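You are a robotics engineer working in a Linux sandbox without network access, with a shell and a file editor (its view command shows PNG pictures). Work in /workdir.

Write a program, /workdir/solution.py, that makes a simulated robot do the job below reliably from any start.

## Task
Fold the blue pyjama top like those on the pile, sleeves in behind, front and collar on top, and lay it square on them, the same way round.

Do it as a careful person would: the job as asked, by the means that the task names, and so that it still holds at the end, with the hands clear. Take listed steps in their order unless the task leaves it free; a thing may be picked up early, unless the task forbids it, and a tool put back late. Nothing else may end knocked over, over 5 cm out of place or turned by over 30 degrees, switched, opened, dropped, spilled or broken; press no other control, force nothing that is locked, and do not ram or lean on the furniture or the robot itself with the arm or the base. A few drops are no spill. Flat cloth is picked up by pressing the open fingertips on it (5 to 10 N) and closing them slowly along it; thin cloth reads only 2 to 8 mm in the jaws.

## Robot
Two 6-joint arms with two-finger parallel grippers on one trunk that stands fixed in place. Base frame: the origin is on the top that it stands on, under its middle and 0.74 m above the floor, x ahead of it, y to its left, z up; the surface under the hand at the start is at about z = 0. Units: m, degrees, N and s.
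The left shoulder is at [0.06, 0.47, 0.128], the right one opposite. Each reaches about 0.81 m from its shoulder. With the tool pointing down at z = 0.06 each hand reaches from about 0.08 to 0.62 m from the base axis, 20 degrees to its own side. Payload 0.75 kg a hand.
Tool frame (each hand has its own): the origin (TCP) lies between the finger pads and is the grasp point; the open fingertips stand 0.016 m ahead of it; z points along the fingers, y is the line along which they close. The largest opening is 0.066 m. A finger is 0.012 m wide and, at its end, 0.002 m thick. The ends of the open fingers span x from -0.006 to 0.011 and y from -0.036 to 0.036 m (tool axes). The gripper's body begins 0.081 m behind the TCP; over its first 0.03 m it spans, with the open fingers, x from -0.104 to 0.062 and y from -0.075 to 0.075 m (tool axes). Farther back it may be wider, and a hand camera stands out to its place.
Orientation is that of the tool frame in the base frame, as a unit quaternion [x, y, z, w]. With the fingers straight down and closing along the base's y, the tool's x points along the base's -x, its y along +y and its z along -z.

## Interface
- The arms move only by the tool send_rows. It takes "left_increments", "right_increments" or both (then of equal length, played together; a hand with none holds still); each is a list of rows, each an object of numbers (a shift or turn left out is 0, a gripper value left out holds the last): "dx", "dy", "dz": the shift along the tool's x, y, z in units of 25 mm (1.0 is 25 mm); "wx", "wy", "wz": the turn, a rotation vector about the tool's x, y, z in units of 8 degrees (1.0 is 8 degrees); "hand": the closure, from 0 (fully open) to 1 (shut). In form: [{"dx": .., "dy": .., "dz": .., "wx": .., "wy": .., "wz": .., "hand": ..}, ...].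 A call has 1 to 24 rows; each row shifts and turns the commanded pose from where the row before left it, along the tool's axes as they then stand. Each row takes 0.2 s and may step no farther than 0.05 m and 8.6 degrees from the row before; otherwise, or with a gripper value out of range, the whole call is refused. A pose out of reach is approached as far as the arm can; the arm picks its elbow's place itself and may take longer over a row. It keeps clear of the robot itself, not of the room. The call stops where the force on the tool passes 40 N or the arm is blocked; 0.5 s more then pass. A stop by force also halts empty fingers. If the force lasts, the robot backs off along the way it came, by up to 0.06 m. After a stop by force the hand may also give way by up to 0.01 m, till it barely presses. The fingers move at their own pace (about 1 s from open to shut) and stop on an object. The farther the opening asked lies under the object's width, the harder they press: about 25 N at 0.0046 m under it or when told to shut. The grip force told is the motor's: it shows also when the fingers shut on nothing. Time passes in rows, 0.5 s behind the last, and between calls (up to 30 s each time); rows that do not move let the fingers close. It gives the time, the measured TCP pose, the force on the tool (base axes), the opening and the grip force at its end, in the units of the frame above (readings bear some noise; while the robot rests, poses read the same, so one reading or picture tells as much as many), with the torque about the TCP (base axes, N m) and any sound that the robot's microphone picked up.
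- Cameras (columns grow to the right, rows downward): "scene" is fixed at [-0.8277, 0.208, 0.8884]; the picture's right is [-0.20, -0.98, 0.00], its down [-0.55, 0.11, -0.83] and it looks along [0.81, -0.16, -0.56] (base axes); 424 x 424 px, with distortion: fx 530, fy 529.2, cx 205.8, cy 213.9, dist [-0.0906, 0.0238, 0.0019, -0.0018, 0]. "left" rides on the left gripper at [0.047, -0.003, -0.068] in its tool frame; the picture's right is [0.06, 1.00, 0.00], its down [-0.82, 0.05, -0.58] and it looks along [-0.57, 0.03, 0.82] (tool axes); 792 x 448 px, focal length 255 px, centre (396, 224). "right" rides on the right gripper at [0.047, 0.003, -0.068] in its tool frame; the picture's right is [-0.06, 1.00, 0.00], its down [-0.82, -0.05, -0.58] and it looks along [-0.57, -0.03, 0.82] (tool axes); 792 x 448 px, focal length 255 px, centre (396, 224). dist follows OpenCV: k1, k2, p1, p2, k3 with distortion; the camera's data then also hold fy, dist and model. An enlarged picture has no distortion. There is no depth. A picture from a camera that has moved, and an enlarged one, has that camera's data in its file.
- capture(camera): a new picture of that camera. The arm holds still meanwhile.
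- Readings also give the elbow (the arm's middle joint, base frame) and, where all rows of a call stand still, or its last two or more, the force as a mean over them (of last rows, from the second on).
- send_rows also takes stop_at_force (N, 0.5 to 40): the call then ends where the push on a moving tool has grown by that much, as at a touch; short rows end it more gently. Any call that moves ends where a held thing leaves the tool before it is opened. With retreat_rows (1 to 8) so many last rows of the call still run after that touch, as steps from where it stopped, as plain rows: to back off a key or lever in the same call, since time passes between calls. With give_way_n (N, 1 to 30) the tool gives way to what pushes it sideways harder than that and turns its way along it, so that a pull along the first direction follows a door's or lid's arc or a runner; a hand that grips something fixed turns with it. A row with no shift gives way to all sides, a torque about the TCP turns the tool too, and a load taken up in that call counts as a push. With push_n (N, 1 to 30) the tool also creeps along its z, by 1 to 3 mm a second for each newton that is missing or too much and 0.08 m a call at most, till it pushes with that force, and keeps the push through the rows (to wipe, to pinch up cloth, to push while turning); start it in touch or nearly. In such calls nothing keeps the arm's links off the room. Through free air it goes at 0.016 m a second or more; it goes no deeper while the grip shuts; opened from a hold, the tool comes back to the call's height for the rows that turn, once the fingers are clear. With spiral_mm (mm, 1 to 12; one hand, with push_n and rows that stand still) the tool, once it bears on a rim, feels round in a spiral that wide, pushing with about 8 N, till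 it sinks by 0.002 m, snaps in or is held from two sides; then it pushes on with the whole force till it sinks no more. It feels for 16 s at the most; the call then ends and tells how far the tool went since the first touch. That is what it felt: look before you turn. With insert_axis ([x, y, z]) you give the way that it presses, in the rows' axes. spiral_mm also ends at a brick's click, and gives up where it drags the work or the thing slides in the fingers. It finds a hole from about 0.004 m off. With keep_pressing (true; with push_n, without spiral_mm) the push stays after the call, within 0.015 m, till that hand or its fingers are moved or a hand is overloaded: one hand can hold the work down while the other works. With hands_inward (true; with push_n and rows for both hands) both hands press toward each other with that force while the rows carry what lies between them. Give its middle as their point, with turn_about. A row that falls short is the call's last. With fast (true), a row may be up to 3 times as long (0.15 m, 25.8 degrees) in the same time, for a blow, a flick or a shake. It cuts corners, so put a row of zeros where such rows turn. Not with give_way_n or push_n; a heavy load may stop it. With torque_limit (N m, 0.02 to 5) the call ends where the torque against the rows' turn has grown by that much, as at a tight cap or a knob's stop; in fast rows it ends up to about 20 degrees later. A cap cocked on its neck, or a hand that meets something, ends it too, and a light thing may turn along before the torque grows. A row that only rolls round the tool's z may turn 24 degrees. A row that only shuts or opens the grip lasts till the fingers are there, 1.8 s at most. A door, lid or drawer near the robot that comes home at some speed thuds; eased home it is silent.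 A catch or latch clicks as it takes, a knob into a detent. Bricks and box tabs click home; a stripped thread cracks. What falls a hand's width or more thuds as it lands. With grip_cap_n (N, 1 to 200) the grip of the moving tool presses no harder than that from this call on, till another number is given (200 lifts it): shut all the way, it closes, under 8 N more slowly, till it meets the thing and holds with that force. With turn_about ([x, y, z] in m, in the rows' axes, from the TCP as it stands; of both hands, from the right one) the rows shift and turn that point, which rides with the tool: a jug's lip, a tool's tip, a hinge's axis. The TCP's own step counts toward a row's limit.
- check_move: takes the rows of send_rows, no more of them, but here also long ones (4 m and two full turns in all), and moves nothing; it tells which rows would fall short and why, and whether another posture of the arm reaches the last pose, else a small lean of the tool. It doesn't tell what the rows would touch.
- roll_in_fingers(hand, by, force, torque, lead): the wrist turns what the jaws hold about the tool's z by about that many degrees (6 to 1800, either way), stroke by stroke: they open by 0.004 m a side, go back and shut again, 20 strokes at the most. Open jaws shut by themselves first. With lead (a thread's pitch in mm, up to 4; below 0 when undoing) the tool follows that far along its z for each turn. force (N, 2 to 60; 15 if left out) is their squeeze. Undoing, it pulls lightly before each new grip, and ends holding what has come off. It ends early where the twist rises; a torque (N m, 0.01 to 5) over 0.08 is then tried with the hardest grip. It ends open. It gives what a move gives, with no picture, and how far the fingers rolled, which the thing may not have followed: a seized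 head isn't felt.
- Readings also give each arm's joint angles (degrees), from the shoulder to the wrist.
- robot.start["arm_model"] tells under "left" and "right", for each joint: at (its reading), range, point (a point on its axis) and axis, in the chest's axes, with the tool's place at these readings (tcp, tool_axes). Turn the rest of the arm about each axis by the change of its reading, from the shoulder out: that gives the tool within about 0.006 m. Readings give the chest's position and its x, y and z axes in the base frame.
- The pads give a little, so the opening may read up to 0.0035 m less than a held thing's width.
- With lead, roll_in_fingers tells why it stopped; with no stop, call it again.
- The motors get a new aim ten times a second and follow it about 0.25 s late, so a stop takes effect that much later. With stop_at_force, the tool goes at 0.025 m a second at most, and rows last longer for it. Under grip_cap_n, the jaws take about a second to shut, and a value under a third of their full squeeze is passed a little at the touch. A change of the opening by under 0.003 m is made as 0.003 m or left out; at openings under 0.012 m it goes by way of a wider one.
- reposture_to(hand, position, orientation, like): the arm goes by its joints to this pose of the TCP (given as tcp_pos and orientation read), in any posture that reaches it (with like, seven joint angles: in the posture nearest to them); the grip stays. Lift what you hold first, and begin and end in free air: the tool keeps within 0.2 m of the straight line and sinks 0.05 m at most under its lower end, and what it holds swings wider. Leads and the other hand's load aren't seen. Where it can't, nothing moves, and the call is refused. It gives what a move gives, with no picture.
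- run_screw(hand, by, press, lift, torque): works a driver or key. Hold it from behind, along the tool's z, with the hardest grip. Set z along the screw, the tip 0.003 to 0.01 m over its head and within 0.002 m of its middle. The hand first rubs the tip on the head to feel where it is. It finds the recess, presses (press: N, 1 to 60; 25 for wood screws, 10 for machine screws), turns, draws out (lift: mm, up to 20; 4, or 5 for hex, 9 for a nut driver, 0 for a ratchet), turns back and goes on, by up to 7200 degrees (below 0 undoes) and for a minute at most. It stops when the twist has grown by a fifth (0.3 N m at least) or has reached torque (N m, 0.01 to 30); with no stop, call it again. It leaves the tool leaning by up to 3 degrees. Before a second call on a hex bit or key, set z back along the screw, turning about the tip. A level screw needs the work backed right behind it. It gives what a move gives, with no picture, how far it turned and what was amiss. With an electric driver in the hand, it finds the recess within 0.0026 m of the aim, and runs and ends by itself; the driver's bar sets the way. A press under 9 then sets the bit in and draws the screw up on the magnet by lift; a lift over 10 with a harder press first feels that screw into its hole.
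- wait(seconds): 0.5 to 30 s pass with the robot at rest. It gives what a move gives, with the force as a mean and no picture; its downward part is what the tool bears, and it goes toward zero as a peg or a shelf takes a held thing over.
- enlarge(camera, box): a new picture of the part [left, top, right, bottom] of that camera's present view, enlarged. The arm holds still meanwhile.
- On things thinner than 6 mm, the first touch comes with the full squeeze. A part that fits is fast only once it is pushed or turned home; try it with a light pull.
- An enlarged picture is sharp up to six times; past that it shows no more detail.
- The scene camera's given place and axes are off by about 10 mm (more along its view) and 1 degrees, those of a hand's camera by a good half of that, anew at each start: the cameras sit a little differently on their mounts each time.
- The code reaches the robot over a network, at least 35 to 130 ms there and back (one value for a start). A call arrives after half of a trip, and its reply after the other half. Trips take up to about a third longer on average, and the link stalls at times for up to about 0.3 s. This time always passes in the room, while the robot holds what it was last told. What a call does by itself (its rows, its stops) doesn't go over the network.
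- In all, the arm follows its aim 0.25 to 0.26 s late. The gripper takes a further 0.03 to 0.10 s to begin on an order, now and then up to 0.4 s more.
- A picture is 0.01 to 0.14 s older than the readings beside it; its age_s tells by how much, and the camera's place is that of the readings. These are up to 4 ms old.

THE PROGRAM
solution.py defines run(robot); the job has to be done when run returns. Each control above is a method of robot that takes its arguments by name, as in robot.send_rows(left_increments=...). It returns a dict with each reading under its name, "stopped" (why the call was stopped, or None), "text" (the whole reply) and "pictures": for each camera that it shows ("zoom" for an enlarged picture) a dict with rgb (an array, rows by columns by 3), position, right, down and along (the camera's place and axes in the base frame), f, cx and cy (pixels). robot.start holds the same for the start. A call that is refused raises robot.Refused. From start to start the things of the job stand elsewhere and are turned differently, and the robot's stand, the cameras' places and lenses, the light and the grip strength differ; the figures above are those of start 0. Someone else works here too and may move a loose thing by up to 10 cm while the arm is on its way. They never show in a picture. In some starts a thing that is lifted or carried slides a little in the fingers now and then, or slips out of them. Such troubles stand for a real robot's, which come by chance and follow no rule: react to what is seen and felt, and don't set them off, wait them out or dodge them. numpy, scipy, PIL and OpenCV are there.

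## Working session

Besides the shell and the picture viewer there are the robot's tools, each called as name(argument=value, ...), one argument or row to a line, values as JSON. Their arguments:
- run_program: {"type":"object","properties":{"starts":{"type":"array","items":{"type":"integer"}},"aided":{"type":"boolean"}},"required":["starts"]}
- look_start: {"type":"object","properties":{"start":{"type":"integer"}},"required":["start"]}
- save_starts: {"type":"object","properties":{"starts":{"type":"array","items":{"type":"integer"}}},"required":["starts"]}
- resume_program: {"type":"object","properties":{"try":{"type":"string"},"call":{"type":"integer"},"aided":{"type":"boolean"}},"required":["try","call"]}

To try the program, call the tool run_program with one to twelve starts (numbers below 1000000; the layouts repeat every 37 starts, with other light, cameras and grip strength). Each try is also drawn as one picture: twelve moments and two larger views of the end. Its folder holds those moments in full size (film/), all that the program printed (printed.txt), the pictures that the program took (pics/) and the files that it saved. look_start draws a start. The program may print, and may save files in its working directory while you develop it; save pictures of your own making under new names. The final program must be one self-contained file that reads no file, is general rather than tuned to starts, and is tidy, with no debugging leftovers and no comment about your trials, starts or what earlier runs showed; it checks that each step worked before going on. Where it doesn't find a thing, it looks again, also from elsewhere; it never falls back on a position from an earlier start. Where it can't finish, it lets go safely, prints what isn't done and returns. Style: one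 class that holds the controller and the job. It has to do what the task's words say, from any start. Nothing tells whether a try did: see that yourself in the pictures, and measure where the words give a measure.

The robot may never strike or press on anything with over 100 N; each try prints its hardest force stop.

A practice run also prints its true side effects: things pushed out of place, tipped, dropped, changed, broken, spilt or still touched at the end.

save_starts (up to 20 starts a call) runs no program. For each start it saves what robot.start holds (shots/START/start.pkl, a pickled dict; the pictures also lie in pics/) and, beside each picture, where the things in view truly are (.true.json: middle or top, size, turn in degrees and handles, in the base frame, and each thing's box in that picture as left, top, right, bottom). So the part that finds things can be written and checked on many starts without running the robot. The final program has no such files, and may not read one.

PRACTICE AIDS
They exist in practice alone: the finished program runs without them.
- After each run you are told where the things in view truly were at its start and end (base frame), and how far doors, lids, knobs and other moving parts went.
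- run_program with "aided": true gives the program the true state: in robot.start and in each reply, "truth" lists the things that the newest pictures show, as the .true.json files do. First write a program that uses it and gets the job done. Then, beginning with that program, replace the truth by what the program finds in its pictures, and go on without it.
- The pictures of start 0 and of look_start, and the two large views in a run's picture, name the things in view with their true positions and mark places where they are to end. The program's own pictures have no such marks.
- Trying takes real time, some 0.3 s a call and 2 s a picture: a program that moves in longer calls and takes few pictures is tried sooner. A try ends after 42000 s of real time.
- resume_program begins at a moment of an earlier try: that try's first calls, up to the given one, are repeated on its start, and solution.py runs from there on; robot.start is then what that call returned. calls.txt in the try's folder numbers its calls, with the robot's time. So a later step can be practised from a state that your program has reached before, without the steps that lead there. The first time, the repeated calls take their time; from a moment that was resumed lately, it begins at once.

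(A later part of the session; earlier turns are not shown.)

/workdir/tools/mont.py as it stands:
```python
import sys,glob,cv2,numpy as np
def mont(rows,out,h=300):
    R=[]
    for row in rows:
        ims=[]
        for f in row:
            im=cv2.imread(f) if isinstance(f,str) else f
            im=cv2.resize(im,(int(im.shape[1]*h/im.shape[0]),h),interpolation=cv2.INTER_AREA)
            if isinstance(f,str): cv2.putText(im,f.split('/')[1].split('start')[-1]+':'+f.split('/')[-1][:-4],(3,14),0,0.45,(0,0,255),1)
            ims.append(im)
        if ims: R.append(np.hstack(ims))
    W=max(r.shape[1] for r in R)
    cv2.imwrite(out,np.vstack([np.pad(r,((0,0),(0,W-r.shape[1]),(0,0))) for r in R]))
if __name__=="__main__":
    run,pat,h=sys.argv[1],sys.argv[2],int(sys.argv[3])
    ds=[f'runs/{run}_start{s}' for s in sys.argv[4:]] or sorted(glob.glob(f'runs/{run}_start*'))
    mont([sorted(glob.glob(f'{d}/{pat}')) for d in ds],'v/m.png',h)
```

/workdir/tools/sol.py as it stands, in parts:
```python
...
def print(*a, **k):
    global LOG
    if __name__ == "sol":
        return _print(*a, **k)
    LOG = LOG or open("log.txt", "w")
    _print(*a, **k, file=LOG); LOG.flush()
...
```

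```bash
cd /workdir; cat src/c3_fold.py src/z_run.py; echo ------; cat src/dev.py; echo -----; cat src/e26.py src/e29.py
```

```text
    # --------------------------------------------------- folding onto the pile

    def spot_pile(self):
        """See exactly where the pile stands, by its print."""
        for hand in sorted(SIDES, key=lambda hand: -SIGN[hand] * self.side):
            self.settle_at(self.viewpoint(hand, 0.12))
            sight = self.sight_pile(hand)[1]
            if sight:
                seen = [on_plane(sight, pixel, STARS[star, 2])[:2] for pixel, star in zip(sight["pixels"], sight["stars"])]
                yaw, shift = fit_rigid(STARS[sight["stars"], :2], np.array(seen))
                self.pile = np.r_[shift, yaw]
                return
        self.locate_pile(hand)

    def fold_onto_pile(self, top):
        """Pinch the top along one side fold, hang it over the pile and lay it down in pleats. Tells if it held."""
        toward, sign = top["axes"][:, 0], np.sign(top["axes"][1, 1] * self.side)
        inner, outer = SIDES[self.side > 0], SIDES[self.side < 0]
        ends = {inner: min(top["star"] + SIDE_PINCH[0], top["length"] - 0.02), outer: FOLD_MARGIN}
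        size = max(top["length"], top["star"] + 0.11)
        span, off_middle = ends[inner] - ends[outer], (ends[inner] + ends[outer] - size) / 2
        start, facing = heading(toward), {inner: 180, outer: 0}
        lying, goal = top["origin"] + size / 2 * toward, start + wrap(self.pile[2] + 90 - start)
        yaw, lean = (a.ravel() for a in np.meshgrid(np.arange(-30, 31, 5.0), np.arange(-45, 46, 2.5)))
        last = grips = self.pair({hand: (*touching(top["origin"] + top["axes"] @ [ends[hand], sign * SIDE_PINCH[1]],
                                                   tool(start + facing[hand] + yaw, lean)),
                                         0.3 * (lean - SIDE_LEAN) ** 2 + 4 * yaw ** 2) for hand in SIDES})
        leans = {hand: np.degrees(np.arcsin(grips[hand][1][:2, 2] @ direction(start + facing[hand]))) for hand in SIDES}
        stages = [[(lying + moved * (self.pile[:2] - lying), start + turned * (goal - start), across, 0, z, 0, 0)
                   for moved, turned, across, z in RISE]]
        stages += [[(self.pile[:2] - DRIFT, goal, across, on, PILE_TOP + z, tilt, skew)
                    for across, on, z, tilt, skew in stage] for stage in [HANG] + PLEATS]
        for stage in stages:
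            for index, (middle, angle, across, on, z, tilt, skew) in enumerate(stage):
                ahead, out = direction(angle), sign * direction(angle + 90)
                hanging = np.clip((z - PILE_TOP - 0.04) / 0.16, 0, 1)
                on, tilt = on + hanging * SWAY[self.side], tilt + hanging * TILT[self.side]
                centre = at(middle + (on + off_middle) * ahead + across * out, z)
                half = at(np.sqrt((span + TAUT * z) ** 2 - tilt ** 2 - skew ** 2) * ahead - skew * out, -tilt) / 2
                last = stage[index] = self.carrying({inner: (centre + half, angle + 180, leans[inner], 1.0),
                                                     outer: (centre - half, angle, leans[outer], 4.0)}, last)
        nudges = {hand: 0.004 * way * toward - 0.004 * sign * top["axes"][:, 1] for hand, way in ((inner, 0), (outer, 1))}
        if not (self.pinch(grips, LINE_OPENINGS, nudges, least=ALL_LAYERS) and self.lay(*stages)):
            self.let_go()
            return False
        self.hold_still(SIDES, [0.6, 0.6])
        swept = {hand: (self.aim(hand)[0] + at(SWEEP * out, 0.0), self.aim(hand)[1]) for hand in SIDES}
        self.move(*[{hand: self.nearest(hand, p - back * axes[:, 2], axes) for hand, (p, axes) in swept.items()}
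                    for back in (0.0, 0.04)], step=0.02)
        self.move(self.lifted(SIDES, 0.08))
        return True

    def lay(self, rise, hang, *pleats):
        """Carry the pinched top through its poses, letting it hang still before it is lowered. Tells if it held."""
        if not (self.carry(rise, 0.04) and self.carry(hang, 0.02)):
            return False
        self.state = self.robot.wait(seconds=1.0)
        return all(self.carry(pleat, 0.022) for pleat in pleats)

    def outline(self):
        """The cells that the blue top covers on the pile, in the pile's axes."""
        hand = SIDES[self.side < 0]
        self.settle_at({hand: self.overhead(hand, at(self.pile, 0.07), 0.42), OTHER[hand]: self.aside(OTHER[hand])})
        rgb, shown = self.from_above(self.look(hand), 0.062)
        cells = MAP[largest_blob(opened(solid(blue_mask(rgb) & shown), 3))]
        return (cells - self.pile[:2]) @ rot(2, self.pile[2])[:2, :2]

    def tuck(self, side, place, reach, edge, level):
        """Scoop up what peeks out at a place on one side of the folded top, and push it in just above the pile."""
        axes, rim, clear = rot(2, self.pile[2] + 90 * side)[:2, :2], HALF + 0.018, max(reach, HALF) + 0.025
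        profile = [(clear, 0.13), (clear, 0.038), (rim, 0.038), (rim, level + 0.003)]
        profile += [(out, level) for out in np.linspace(rim, edge - TUCK_DEPTH, 5)[1:]]
        way = [at(self.pile[:2] + axes @ [out, place], z) for out, z in profile + [(clear, level + 0.003)]]
        hand = SIDES[self.side < 0]
        p, leans, cost = self.fingertip_offers(hand, way[1], heading(-axes[:, 0]), TUCK_LEAN, 20, 90)
        if not np.isfinite(cost[reaches(hand, p, leans)]).any():
            return
        lean = self.cheapest(hand, p, leans, cost)[1]
        self.travel({hand: self.nearest(hand, *touching(way[0][:2], lean, way[0][2]))}, 1.0)
        self.feel_along(hand, way[1:], lean)
        self.move(self.lifted([hand], 0.08))

    def neaten(self):
        """Tuck in what peeks out of the folded top, unless that shoves it along. Tells whether it lies square."""
        strokes, first = [STROKES[:count] for count in (1, 2, 1, 3)], None
        while True:
            cells = self.outline()
            if not len(cells):
                return False
            places, reach, edges = np.transpose([side_profile(cells, side) for side in range(4)])
            first = edges if first is None else first
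            peeks = reach - np.maximum(edges, HALF - 0.008)
            worth = np.array([len(left) > 0 for left in strokes]) & (peeks < 0.09) & (np.roll(edges - first, 2) < 0.01)
            excess = (peeks - PEEKS) * worth
            if excess.max() <= 0:
                return (peeks < np.maximum(PEEKS, 0.015)).all() and (np.abs(edges - HALF) < 0.025).all()
            side = excess.argmax()
            beside, level = strokes[side].pop(0)
            self.tuck(side, places[side] + beside, reach[side], min(edges[side], HALF + 0.005), level)

    # ----------------------------------------------------------------- the job

    def fold(self):
        """Fold the top onto the pile. Tells whether it lies there neatly."""
        self.calibrate()
        self.side = 1 if self.pile[1] > 0 else -1
        self.survey(np.array([0.3, -0.08 * self.side]))
        self.edge = far_edge(self.mosaic)
        self.locate_pile(SIDES[self.side < 0])
        self.stage_pile()
        for _ in range(3):
            top = self.lay_out()
            self.spot_pile()
            if self.fold_onto_pile(top):
                self.cloth[:] = False
                return self.neaten()
        raise RuntimeError("the blue top keeps slipping from the fingers")

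    def put_pile_back(self):
        """Slide the pile back to where it stood. Tells whether it is there."""
        return self.pile_home is None or self.slide_pile(self.pile_home)

    def withdraw(self):
        """Let go of whatever the hands still hold, and take them out of the way."""
        if min(self.gap(hand) for hand in SIDES) < 0.05:
            self.let_go()
        self.travel({hand: self.aside(hand) for hand in SIDES})
        return True

    def work(self):
        """Do the job, and tell what is left undone."""
        for step, lack in ((self.fold, "The blue top does not lie neatly on the pile"),
                           (self.withdraw, "The hands are not clear"),
                           (self.put_pile_back, "The pile is not back in its place"),
                           (self.withdraw, "The hands are not clear")):
            try:
                if not step():
                    print(f"{lack}.")
            except (RuntimeError, self.robot.Refused) as trouble:
                print(f"{lack}: {trouble}.")


def run(robot):
    Folder(robot).work()
------

GiveUp = RuntimeError

import time, pickle, traceback
np.set_printoptions(precision=3, suppress=True, linewidth=220)
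_print = print
LOG = None
def print(*a, **k):
    global LOG
    if __name__ == "sol":
        return _print(*a, **k)
    LOG = LOG or open("log.txt", "w")
    _print(*a, **k, file=LOG); LOG.flush()
KNOWN = ("t:", "left_", "right_", "chest", "left joints", "right joints")
class Spy:
    def __init__(s, robot):
        s.r = robot; s.start = robot.start; s.Refused = robot.Refused; s.n = 0; s.T = {}; s.t0 = time.time(); s.t = 0; s.note(robot.start)
    def note(s, out):
        for t in out.get("truth") or []: s.T[t["name"].replace("folded ", "").split()[0]] = t
    def __getattr__(s, name):
        def call(**kw):
            out = getattr(s.r, name)(**kw); s.n += 1
            s.t = out.get("t", s.t); s.note(out)
            extra = [l for l in out["text"].split("\n") if not l.startswith(KNOWN) and l != "taken" and not l.startswith("stops so far")]
            if extra and name not in ("check_move", "enlarge"): print(f"   #{s.n} {name} {[k for k in kw if 'incr' not in k]}:", " | ".join(extra)[:400])
            return out
        return call
class DevFolder(Folder):
    tag = "top"
    def __init__(s, robot):
        s.resumed = robot.start["t"] > 1
        if not s.resumed:
            return super().__init__(Spy(robot))
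        import glob
        s.robot, s.state, s.push_table = Spy(robot), robot.start, None
        fs = sorted(glob.glob(f"/workdir/runs/{globals().get('FROM', '*')}_start{s.number()}/k*.pkl"), key=lambda f: f.split("/k")[-1])
        f = [f for f in fs if robot.start["t"] - float(f.split("_")[-1][:-4]) > -0.1][-1]; print("resumed", f); s.later = fs[fs.index(f) + 1:]
        k = pickle.load(open(f, "rb")); s.__dict__.update(k); s.robot.n = k["n"]; s.robot.T = {**k.get("T", {}), **s.robot.T}; s.state = robot.start if "left_tcp_pos" in robot.start else k["state"]
        s.brightest = {h: v.astype("f4") / 100 for h, v in s.brightest.items()}; s.mosaic = s.mosaic.astype("f4") / 180
    def blue(s): return s.robot.T.get("blue")
    def true_pile(s, name="pink"):
        t = s.robot.T.get(name); return np.r_[t["centre"][:2], t["yaw"]] if t else np.zeros(3)
    def show(s, tag):
        print(f"[{tag}] #{s.robot.n} t={s.robot.t} wall={time.time()-s.robot.t0:.0f}", *[f"| {h[0]} {s.pose(h)[0]} e{((s.pose(h)[0]-s.aim(h)[0])*1000).round()} F{s.state[h+'_force']} g{s.gap(h)*1000:.1f}" for h in SIDES])
    def tell(s):
        b = s.blue()
        if b: print("      truth", b["own_corners"], b["neck"], b["top_z"], b["corners"])
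    def scene(s, tag, c=(0.3, 0, 0.1), rad=0.45):
        if not hasattr(s.robot, "cam") or not isinstance(s.robot.cam, dict):
            s.robot.cam = (s.robot.start.get("pictures") or {}).get("scene") or s.robot.capture(camera="scene")["pictures"]["scene"]
        p = s.robot.cam
        v = np.array(c) - p["position"]; z = v @ p["along"]
        u, w = p["cx"] + p["f"] * (v @ p["right"]) / z, p["cy"] + p["f"] * (v @ p["down"]) / z; r = min(p["f"] * rad / z, 212)
        u, w = np.clip([u, w], r, 424 - r)
        im = s.robot.enlarge(camera="scene", box=[int(b) for b in (u - r, w - r, u + r, w + r)])["pictures"]["zoom"]["rgb"]
        s.save(tag, im); s.show(tag); s.tell()
    def number(s):
        import os
        return int(os.getcwd().split("start")[-1]) if "start" in os.getcwd() else s.fake_number
    def sketch(s, tag, mosaic, marks=(), mask=None):
        im = np.ascontiguousarray(np.clip(mosaic * 220, 0, 255).astype(np.uint8))
        cv2.imwrite(f"m{s.robot.n:03d}_{tag}.png", np.clip(mosaic * 180, 0, 255).astype(np.uint8)[..., ::-1])
        if mask is not None: cv2.drawContours(im, cv2.findContours(mask.astype("u1"), 0, 1)[0], -1, (255, 140, 0), 1)
        b = s.blue(); pt = lambda p: tuple(int(round(c)) for c in to_cell(np.array(p)))
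        for k, p in enumerate(b["own_corners"] + [b["neck"]] if b else []): cv2.circle(im, pt(p), 2, (255, 0, 0) if k < 2 else (255, 255, 0), -1)
        for p in marks: cv2.circle(im, pt(p), 3, (0, 255, 0), 1)
        im[::50, ::50] = 0
        s.save(tag, im.transpose(1, 0, 2)[::-1, ::-1][30:390, 50:650])
    def survey(s, centre):
        super().survey(np.array(centre[:2], float)); s.sketch(s.tag, s.mosaic, mask=s.cloth); s.show(s.tag); s.tell(); s.keep()
    def calibrate(s):
        super().calibrate(); s.show("cal"); print("misses", s.fit_errors().round(2), "pile", s.pile, "true", s.true_pile(), "home", s.pile_home, [len(a) for a in s.sights])
    def find_top(s):
        s.tag = "heap"; super().find_top()
    def spread(s, toward):
        super().spread(toward); s.tag = "L"
    def align(s, top):
        super().align(top); s.tag = "A"
    def pull(s):
        v = super().pull(); s.robot.pulls = (s.robot.__dict__.get("pulls") or []) + [round(v, 1)]; return v
    def even_up(s, toward, leeway):
        if globals().get("AGAIN", 0):
            globals()["AGAIN"] -= 1; top = s.see_top(toward); keep = NECK_OPENINGS
            if top and globals().pop("RUCK", 0): globals()["NECK_OPENINGS"] = (0.043,) * 3; s.align(top); s.see_top(toward); globals()["NECK_OPENINGS"] = keep
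            return None
        return super().even_up(toward, leeway)
    def see_top(s, toward):
        top = super().see_top(toward); print("TOP", {k: np.round(v, 3).tolist() for k, v in top.items()} if top else None); return top
    def spot_pile(s):
        super().spot_pile(); print("spot", s.pile, s.true_pile())
    def slide_pile(s, goal):
        r = super().slide_pile(goal); print("SLID", r, "goal", goal, "seen", s.pile, "true", s.true_pile()); return r
    def fold_onto_pile(s, top):
        r = super().fold_onto_pile(top); print("FOLD", r)
        if r: s.tag = "folded"; s.keep(); s.finish()
        return r
    def outline(s):
        c = super().outline(); s.show("outline"); s.keep()
        im = s.rectified(s.last_view, 0.062, s.pile)
        m = np.zeros((170, 170), "u1"); ij = np.rint(c / 0.002 * [1, -1] + 85).astype(int).clip(0, 169); m[ij[:, 1], ij[:, 0]] = 1
        cv2.drawContours(im, [2 * k for k in cv2.findContours(closed(m, 1).astype("u1"), 0, 1)[0]], -1, (255, 255, 0), 1); s.save("out", im)
        if len(c): print("   sides", [tuple(int(round(1000 * v)) for v in side_profile(c, k)) for k in range(4)], "pile", s.true_pile(), "seen", s.pile)
        return c
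    def look(s, hand, box=None):
        v = super().look(hand, box); s.robot.view = v; return v
    last_view = property(lambda s: s.robot.view)
    def tuck(s, *a):
        print("TUCK", np.array(a)); super().tuck(*a); s.show("tucked")
    def feel_along(s, hand, way, axes):
        move = s.move; L = []
        def logged(*a, **k):
            r = move(*a, **k); p, R = s.pose(hand); t = p + TIP * R[:, 2]; L.append((*s.inpile([t])[0], round(1000 * (p[2] - touching(p[:2], R)[0][2])))); return r
        s.move = logged; super().feel_along(hand, way, axes); del s.move; print("      tips", L, "lean", np.degrees(np.arccos(-axes[2, 2])).round())
    def push(s, *plan):
        h = super().push(*plan); print("push", np.array(plan), h, "expect", s.pile); return h
    def locate_pile(s, hand):
        super().locate_pile(hand); print(f"   t={s.robot.t} seen", s.pile, "pink", s.true_pile(), "green", s.true_pile("green"))
    def play(s, paths, grip=None, **options):
        P = {h: [np.array(a) for a in zip(s.aim(h), *paths.get(h, []))] for h in SIDES}
        sep = separation(P["left"], P["right"]).min(); cl = min(clearance(h, *P[h]).min() for h in paths)
        if not (sep > 0.008 and cl > 0.002): print(f"   !! #{s.robot.n + 1} separation {sep:.3f} clearance {cl:.3f}")
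        return super().play(paths, grip, **options)
    def keep(s):
        k = {a: b for a, b in s.__dict__.items() if a not in ("robot", "push_table", "resumed", "later") and not callable(b)}
        k.update(brightest={h: (s.brightest[h] * 100).clip(0, 255).astype("u1") for h in SIDES}, mosaic=(s.mosaic * 180).clip(0, 255).astype("u1"), n=s.robot.n, T=s.robot.T, state={a: b for a, b in s.state.items() if a != "pictures"})
        pickle.dump(k, open(f"k{s.robot.n:03d}_{s.robot.t:.1f}.pkl", "wb"))
    def save(s, tag, im):
        cv2.imwrite(f"s{s.robot.n:03d}_{tag}.jpg", np.ascontiguousarray(im[..., ::-1]))
def run(robot):
    f = DevFolder(robot)
    try:
        experiment(f)
    except Exception:
        print(traceback.format_exc()); _print(traceback.format_exc()[-300:])
def _stretch(s, y):
    s.robot.pulls = []; r = Folder.stretch(s, y); print(f"PULLS {r:.3f}", *s.robot.pulls); s.scene("hung", (0.32, -0.115 * s.side, 0.25), 0.42); return r
def _pinch(s, *a, **k):
    r = Folder.pinch(s, *a, **k); s.show(f"pinch {r}"); return r
def _press(s, hands, closure, force):
    Folder.press(s, hands, closure, force); print(f"      press #{s.robot.n}", round((1 - closure[0]) * 66), {h: round(s.gap(h) * 1000, 1) for h in hands})
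def _inpile(s, pts):
    p = s.true_pile(); return ((np.array(pts)[:, :2] - p[:2]) @ rot(2, p[2])[:2, :2] * 1000).round().astype(int).tolist()
def _both(s, tag):
    s.scene(tag, at(s.pile, {"z0": 0.38, "z1": 0.28}.get(tag, 0.13)), {"z0": 0.26, "z1": 0.24}.get(tag, 0.2)); b = s.blue()
    print("      in pile: hands", s.inpile([s.pose(h)[0] for h in SIDES]), "cuffs/shoulders/neck", s.inpile(b["own_corners"] + [b["neck"]]), "z", [round(1000 * c[2]) for c in b["own_corners"] + [b["neck"]]])
def _lay(s, rise, hang, *pleats):
    if not (s.carry(rise, 0.04) and s.carry(hang, 0.02)): return False
    s.state = s.robot.wait(seconds=1.0); s.both("z0")
    for k, part in enumerate(pleats):
        if not s.carry(part, 0.022): s.show("lost"); return False
        s.both(f"z{k + 1}")
    return True
def _zoom(s, h, rad=0.15):
    v = s.look(h); px = project(v, at(s.pile[:2] + rad * 1.1 * direction(np.arange(0, 360, 30)), 0.06))[0]
    return s.look(h, s.box_around(px, 0))
def _finish(s, sides=True):
    h = SIDES[s.side < 0]
    s.settle_at({h: s.overhead(h, at(s.pile, 0.07), 0.42), OTHER[h]: s.aside(OTHER[h])}); v = s.zoom(h); ims = [s.rectified(v)]; views = [v]
    for h, k in ((h, -1), (OTHER[h], 1)) if sides else ():
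        d = direction(s.pile[2] + 90) * k
        try: pose = s.nearest(h, at(s.pile[:2] + 0.25 * d, 0.085), tool(heading(-d), 10))
        except GiveUp: continue
        s.settle_at({h: s.nearest(h, pose[0] + 0.12 * UP, pose[1]), OTHER[h]: s.aside(OTHER[h])}); s.move({h: pose}); v = s.look(h)
        px = project(v, np.vstack([at(s.pile[:2] + 0.16 * direction(s.pile[2] + np.arange(45, 360, 90)), z) for z in (0.02, 0.1)]))[0]
        v = s.look(h, s.box_around(px, 0)); views.append(v); s.move(s.lifted([h], 0.12))
        g = np.stack(np.meshgrid(np.arange(-260, 260), -np.arange(-170, 170)), -1) * 0.00058; c = at(s.pile[:2], 0.055); fw = unit(c - v["origin"]); rt = unit(np.cross(fw, UP))
        px = project(v, c + g[..., :1] * rt + g[..., 1:] * np.cross(rt, fw))[0].astype("f4")
        ims.append((cv2.remap(v["rgb"].astype("f4") / v["white"], px, None, cv2.INTER_LINEAR) * 220).clip(0, 255).astype("u1"))
    s.save("end", np.hstack(ims)); pickle.dump((views, s.pile, s.true_pile(), s.blue()), open(f"v{s.robot.n:03d}.pkl", "wb")); s.travel({h: s.aside(h) for h in SIDES})
    b = s.blue()
    if b: print("RESULT corners", s.inpile(b["corners"]), "own", s.inpile(b["own_corners"] + [b["neck"]]), "centre", s.inpile([b["centre"]]), b["centre"][2], "top", b["top_z"], "open", b["lies_open"], "pile", s.true_pile(), s.true_pile("green"))
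def _rectified(s, v, z=0.07, p=None):
    p = s.true_pile() if p is None else p; g = np.stack(np.meshgrid(np.arange(-170, 170), -np.arange(-170, 170)), -1) * 0.001
    px = project(v, at(g @ rot(2, p[2])[:2, :2].T + s.pile[:2], z))[0].astype("f4")
    im = np.ascontiguousarray((cv2.remap(cv2.GaussianBlur(v["rgb"].astype("f4"), (0, 0), 0.7) / v["white"], px, None, cv2.INTER_LINEAR) * 220).clip(0, 255).astype("u1"))
    cv2.rectangle(im, (68, 68), (272, 272), (255, 0, 0), 1); return im
def _carrying(s, holds, before):
    try: r = Folder.carrying(s, holds, before)
    except GiveUp: print("!! carry", holds); raise
    def ang(h):
        z = rot(2, -holds[h][1]) @ r[h][1][:, 2]; return f"lean {np.degrees(np.arcsin(z[0])):3.0f}/{holds[h][2]:3.0f} cant {angle_of(-z[2], z[1]):3.0f}"
    print("      carry", *[f"{h[0]} {holds[h][0]} {ang(h)} q {inverse(h, *r[h]).round()}" for h in SIDES])
    return r
for _n in "stretch pinch press inpile both lay zoom finish rectified carrying".split(): setattr(DevFolder, _n, globals()["_" + _n])

def next_variant(variants):
    """The resume experiments take their variants in turn from a queue file."""
    import os
    f = "/workdir/queue.txt"; q = open(f).read().split(); open(f, "w").write(" ".join(q[1:]))
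    print("VARIANT", q[0]); open("variant.txt", "w").write(q[0]); return variants[q[0]]
def from_hang(f):
    """Replays the fold dry up to the hang, then goes on for real."""
    top = measure_top(f.cloth, f.mosaic, np.array([-f.side, 0.0])); f.pile = pickle.load(open(f.later[0], "rb"))["pile"]
    def dry(paths, grip=None, **o):
        for h, path in paths.items():
            for pose in path: f.row(h, inverse(h, *pose), None)
        return True
    f.play = dry; f.pinch = lambda *a, **k: True
    def lay(rise, hang, *pleats):
        f.move(*rise, step=0.04); f.move(*hang, step=0.02)
        del f.play, f.pinch; f.show("hang")
        for k, part in enumerate(pleats):
            f.move(*part, step=0.022)
            if k in globals().get("SHOTS", ()): f.both(f"z{k + 1}")
        return True
    f.lay = lay; f.fold_onto_pile(top)
-----
PLAN = {777 + 9: dict(AGAIN=1, RUCK=1), 777 + 18: dict(AGAIN=1, RUCK=1), 777 + 33: dict(AGAIN=1), 777 + 3: dict(AGAIN=2)}
def experiment(f):
    o = PLAN.get(f.number(), {}); globals().update(o); print(o); open("variant.txt", "w").write(str(o)); f.tag = "heap"
    try:
        print("NEAT", f.fold())
    except GiveUp:
        print(traceback.format_exc()); f.let_go()
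    print("BACK", f.put_pile_back()); f.finish(False)
FROM = "045"
def experiment(f):
    names = open("/workdir/queue.txt").read().split(); open("/workdir/queue.txt", "w").write(" ".join(names[1:]))
    V = eval("dict(" + names[0] + ")"); globals().update(V); print("VARIANT", V); open("variant.txt", "w").write(names[0])
    top = measure_top(f.cloth, f.mosaic, np.array([-f.side, 0.0])); f.spot_pile()
    f.finish = lambda: None
    if f.fold_onto_pile(top):
        f.cloth[:] = False; f.outline(); _finish(f)
```

```bash
cd /workdir; cat > tools/sums.py <<'E'
import glob,re,sys,ast
for d in sorted(glob.glob('runs/0[45][0-9]_start*')):
    try: t=open(d+'/log.txt').read()
    except: continue
    if 'resumed' in t: continue
    st=int(d.split('start')[1]); out=[]
    for l in t.split('\n'):
        if l.startswith('PULLS'): out.append('|')
        if l.startswith('TOP'):
            v=ast.literal_eval(l[4:])
            out.append('None' if v is None else f"{v['length']*1000:.0f}+{v['star']*1000:.0f}={1000*(v['length']+v['star']):.0f}")
        if l.startswith('FOLD'): out.append(l)
    B=st%37 in (0,3,6,10,12,16,18,19,23,24,34,35)
    print(d[5:8],st,st%37,'AB'[B],*out)
E
python3 tools/sums.py | cut -c1-170 | tail -75
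```

```text
043 629 0 B 234+61=295 194+92=286 FOLD True
043 631 2 A 234+59=293 196+89=285 FOLD True
043 639 10 B 236+63=299 200+91=291 FOLD True
043 640 11 A 234+64=298 206+89=295 204+88=292 FOLD True
043 641 12 B 234+60=294 194+90=284 FOLD True
043 642 13 A 228+65=293 200+92=292 200+92=292 FOLD True
043 647 18 B 230+63=293 196+92=288 FOLD True
043 651 22 A 232+63=295 204+88=292 FOLD True
043 653 24 B 230+62=292 196+90=286 FOLD True
043 654 25 A 232+62=294 180+72=252 182+74=256 None None 238+53=291 204+89=293 FOLD True
043 662 33 A 234+61=295 196+89=285 FOLD True
043 664 35 B 234+62=296 198+90=288 FOLD True
045 667 1 A 232+61=293 None 230+54=284 None None 236+62=298 202+91=293 FOLD True
045 668 2 A 232+63=295 202+89=291 FOLD True
045 669 3 B 232+58=290 196+89=285 FOLD True
045 670 4 A 228+63=291 194+85=279 None None None
045 671 5 A 232+65=297 200+90=290 FOLD True
045 672 6 B 226+55=281 214+69=283 198+85=283 FOLD True
045 675 9 A 232+62=294 202+88=290 FOLD True
045 676 10 B 236+61=297 198+90=288 FOLD True
045 682 16 B 234+61=295 198+88=286 FOLD True
045 684 18 B 232+59=291 200+90=290 FOLD True
045 685 19 B 230+60=290 194+90=284 FOLD True
045 699 33 A 220+65=285 200+86=286 FOLD True
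047 223 1 A 234+60=294 198+88=286 FOLD True
047 231 9 A 234+62=296 200+88=288 FOLD True
047 631 2 A 232+59=291 202+86=288 FOLD True
047 647 18 B 230+63=293 196+90=286 FOLD True
047 651 22 A 234+63=297 202+89=291 FOLD True
047 662 33 A 218+69=287 198+76=274 None None None None None None
047 669 3 B 234+60=294 196+90=286 FOLD True
047 671 5 A 234+64=298 200+90=290 FOLD True
047 675 9 A 234+63=297 198+89=287 FOLD True
047 682 16 B 234+62=296 200+80=280 FOLD True
047 684 18 B 236+61=297 198+91=289 FOLD True
047 699 33 A 220+68=288 204+86=290 FOLD True
051 704 1 A 230+63=293 200+93=293 FOLD True
051 705 2 A 210+59=269 208+61=269 168+62=230 None None
051 706 3 B 234+60=294 168+75=243 174+75=249 None 150+58=208 None None None None
051 707 4 A 232+59=291 160+61=221 None None 192+100=292 FOLD True
051 708 5 A 232+62=294 200+88=288 FOLD True
051 709 6 B None None None 222+59=281 224+64=288 198+80=278
051 712 9 A 232+63=295 200+88=288 FOLD True
051 713 10 B 236+60=296 196+90=286 FOLD True
051 718 15 A 234+62=296 198+88=286 FOLD True
051 719 16 B 232+61=293 198+91=289 FOLD True
051 721 18 B 232+61=293 196+93=289 FOLD True
051 736 33 A 232+62=294 154+62=216 156+63=219 162+64=226 162+64=226 None None None None None 164+67=231
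052 741 1 A | 174+61=235 | None | None | None | None | None | None | None | None
052 742 2 A | 176+50=226 | None | None | None | None | None | None | None | None
052 743 3 B | None | None None | None | None | None | None | None | None
052 744 4 A | None | None | None | None | None | None | None | None | None
052 745 5 A | None | None | None | None | None |
052 746 6 B | 230+53=283 226+63=289 228+63=291 198+94=292 FOLD True
052 749 9 A | 182+58=240 | None | None | None | None | None | 172+96=268 | 174+92=266 | 206+47=253
052 750 10 B | None | None | None | None | None | None | None | None | None
052 755 15 A | 172+61=233 | None | None | None | 236+59=295 196+98=294 FOLD True
052 756 16 B | 182+64=246 | None | None | None | None | 186+49=235 | None | None | None
052 758 18 B | 190+61=251 | 204+43=247 | None | None | None | None | None | 246+40=286 190+100=290 188+99=287 FOLD True
052 773 33 A | None | None | None | None | 174+83=257 | None | None | None | None
054 779 2 A | 232+61=293 200+96=296 FOLD True
054 780 3 B | None None None None None None None None None
054 781 4 A | 230+61=291 192+94=286 FOLD True
054 783 6 B | 238+65=303 172+74=246 | None | None | 254+36=290 None | None | None | 242+47=289 192+103=295 FOLD True
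054 786 9 A | 232+60=292 None | 254+25=279 192+98=290 FOLD True
054 787 10 B | 232+62=294 192+86=278 | 246+33=279 194+97=291 FOLD True
054 788 11 A | 234+62=296 196+95=291 196+96=292 FOLD True
054 793 16 B | 234+60=294 196+98=294 FOLD True
054 795 18 B | 230+64=294 None | 248+33=281 192+96=288 FOLD True
054 799 22 A | 234+62=296 192+98=290 FOLD True
054 804 27 A | 234+63=297 198+95=293 FOLD True
054 810 33 A | 210+56=266 | None | None | None |
```

```bash
cd /workdir; cat tools/pk.py; python3 tools/pk.py 054 'z1,z2,z3,z4,end#0' 250 v1 779 783 787 793 795; ls v | tail -3
```

```text
"""pk.py RUN tags height out starts... : tag or tag#k (k-th) or tag* (all)."""
import sys,glob; sys.path.insert(0,'/workdir/tools')
from mont import mont
import cv2
def pick(run,s,tags,crop=(90,510,30,330)):
    out=[]
    for t in tags:
        every=t.endswith('*'); t,_,k=t.rstrip('*').partition('#')
        fs=sorted(glob.glob(f'/workdir/runs/{run}_start{s}/s*_{t}.jpg'))
        for f in (fs if every else fs[int(k or 0):][:1]):
            im=cv2.imread(f)
            if im.shape[1]==600: im=im[crop[2]:crop[3], crop[0]:crop[1]].copy()
            k=im.shape[0]/360
            cv2.putText(im,f"{s} {f.split('/')[-1][1:-4]}",(3,int(18*k)),0,0.6*k,(0,0,255),1+int(k>1.5))
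            out.append((f,im))
    return [im for f,im in sorted(out,key=lambda a:a[0])]
def sheet(ims,out,h,W=1900):
    rows=[[]]; w=0
    for im in ims:
        if im is None: rows.append([]); w=0; continue
        iw=im.shape[1]*h/im.shape[0]
        if w+iw>W: rows.append([]); w=0
        rows[-1].append(im); w+=iw
    mont(rows,f'/workdir/v/{out}.png',h)
if __name__=="__main__":
    run,tags,h,out=sys.argv[1],sys.argv[2].split(','),int(sys.argv[3]),sys.argv[4]
    sheet(sum([pick(run,s,tags)+([None] if len(tags)>2 else []) for s in sys.argv[5:]],[]),out,h)
n.png
out.png
v1.png
```

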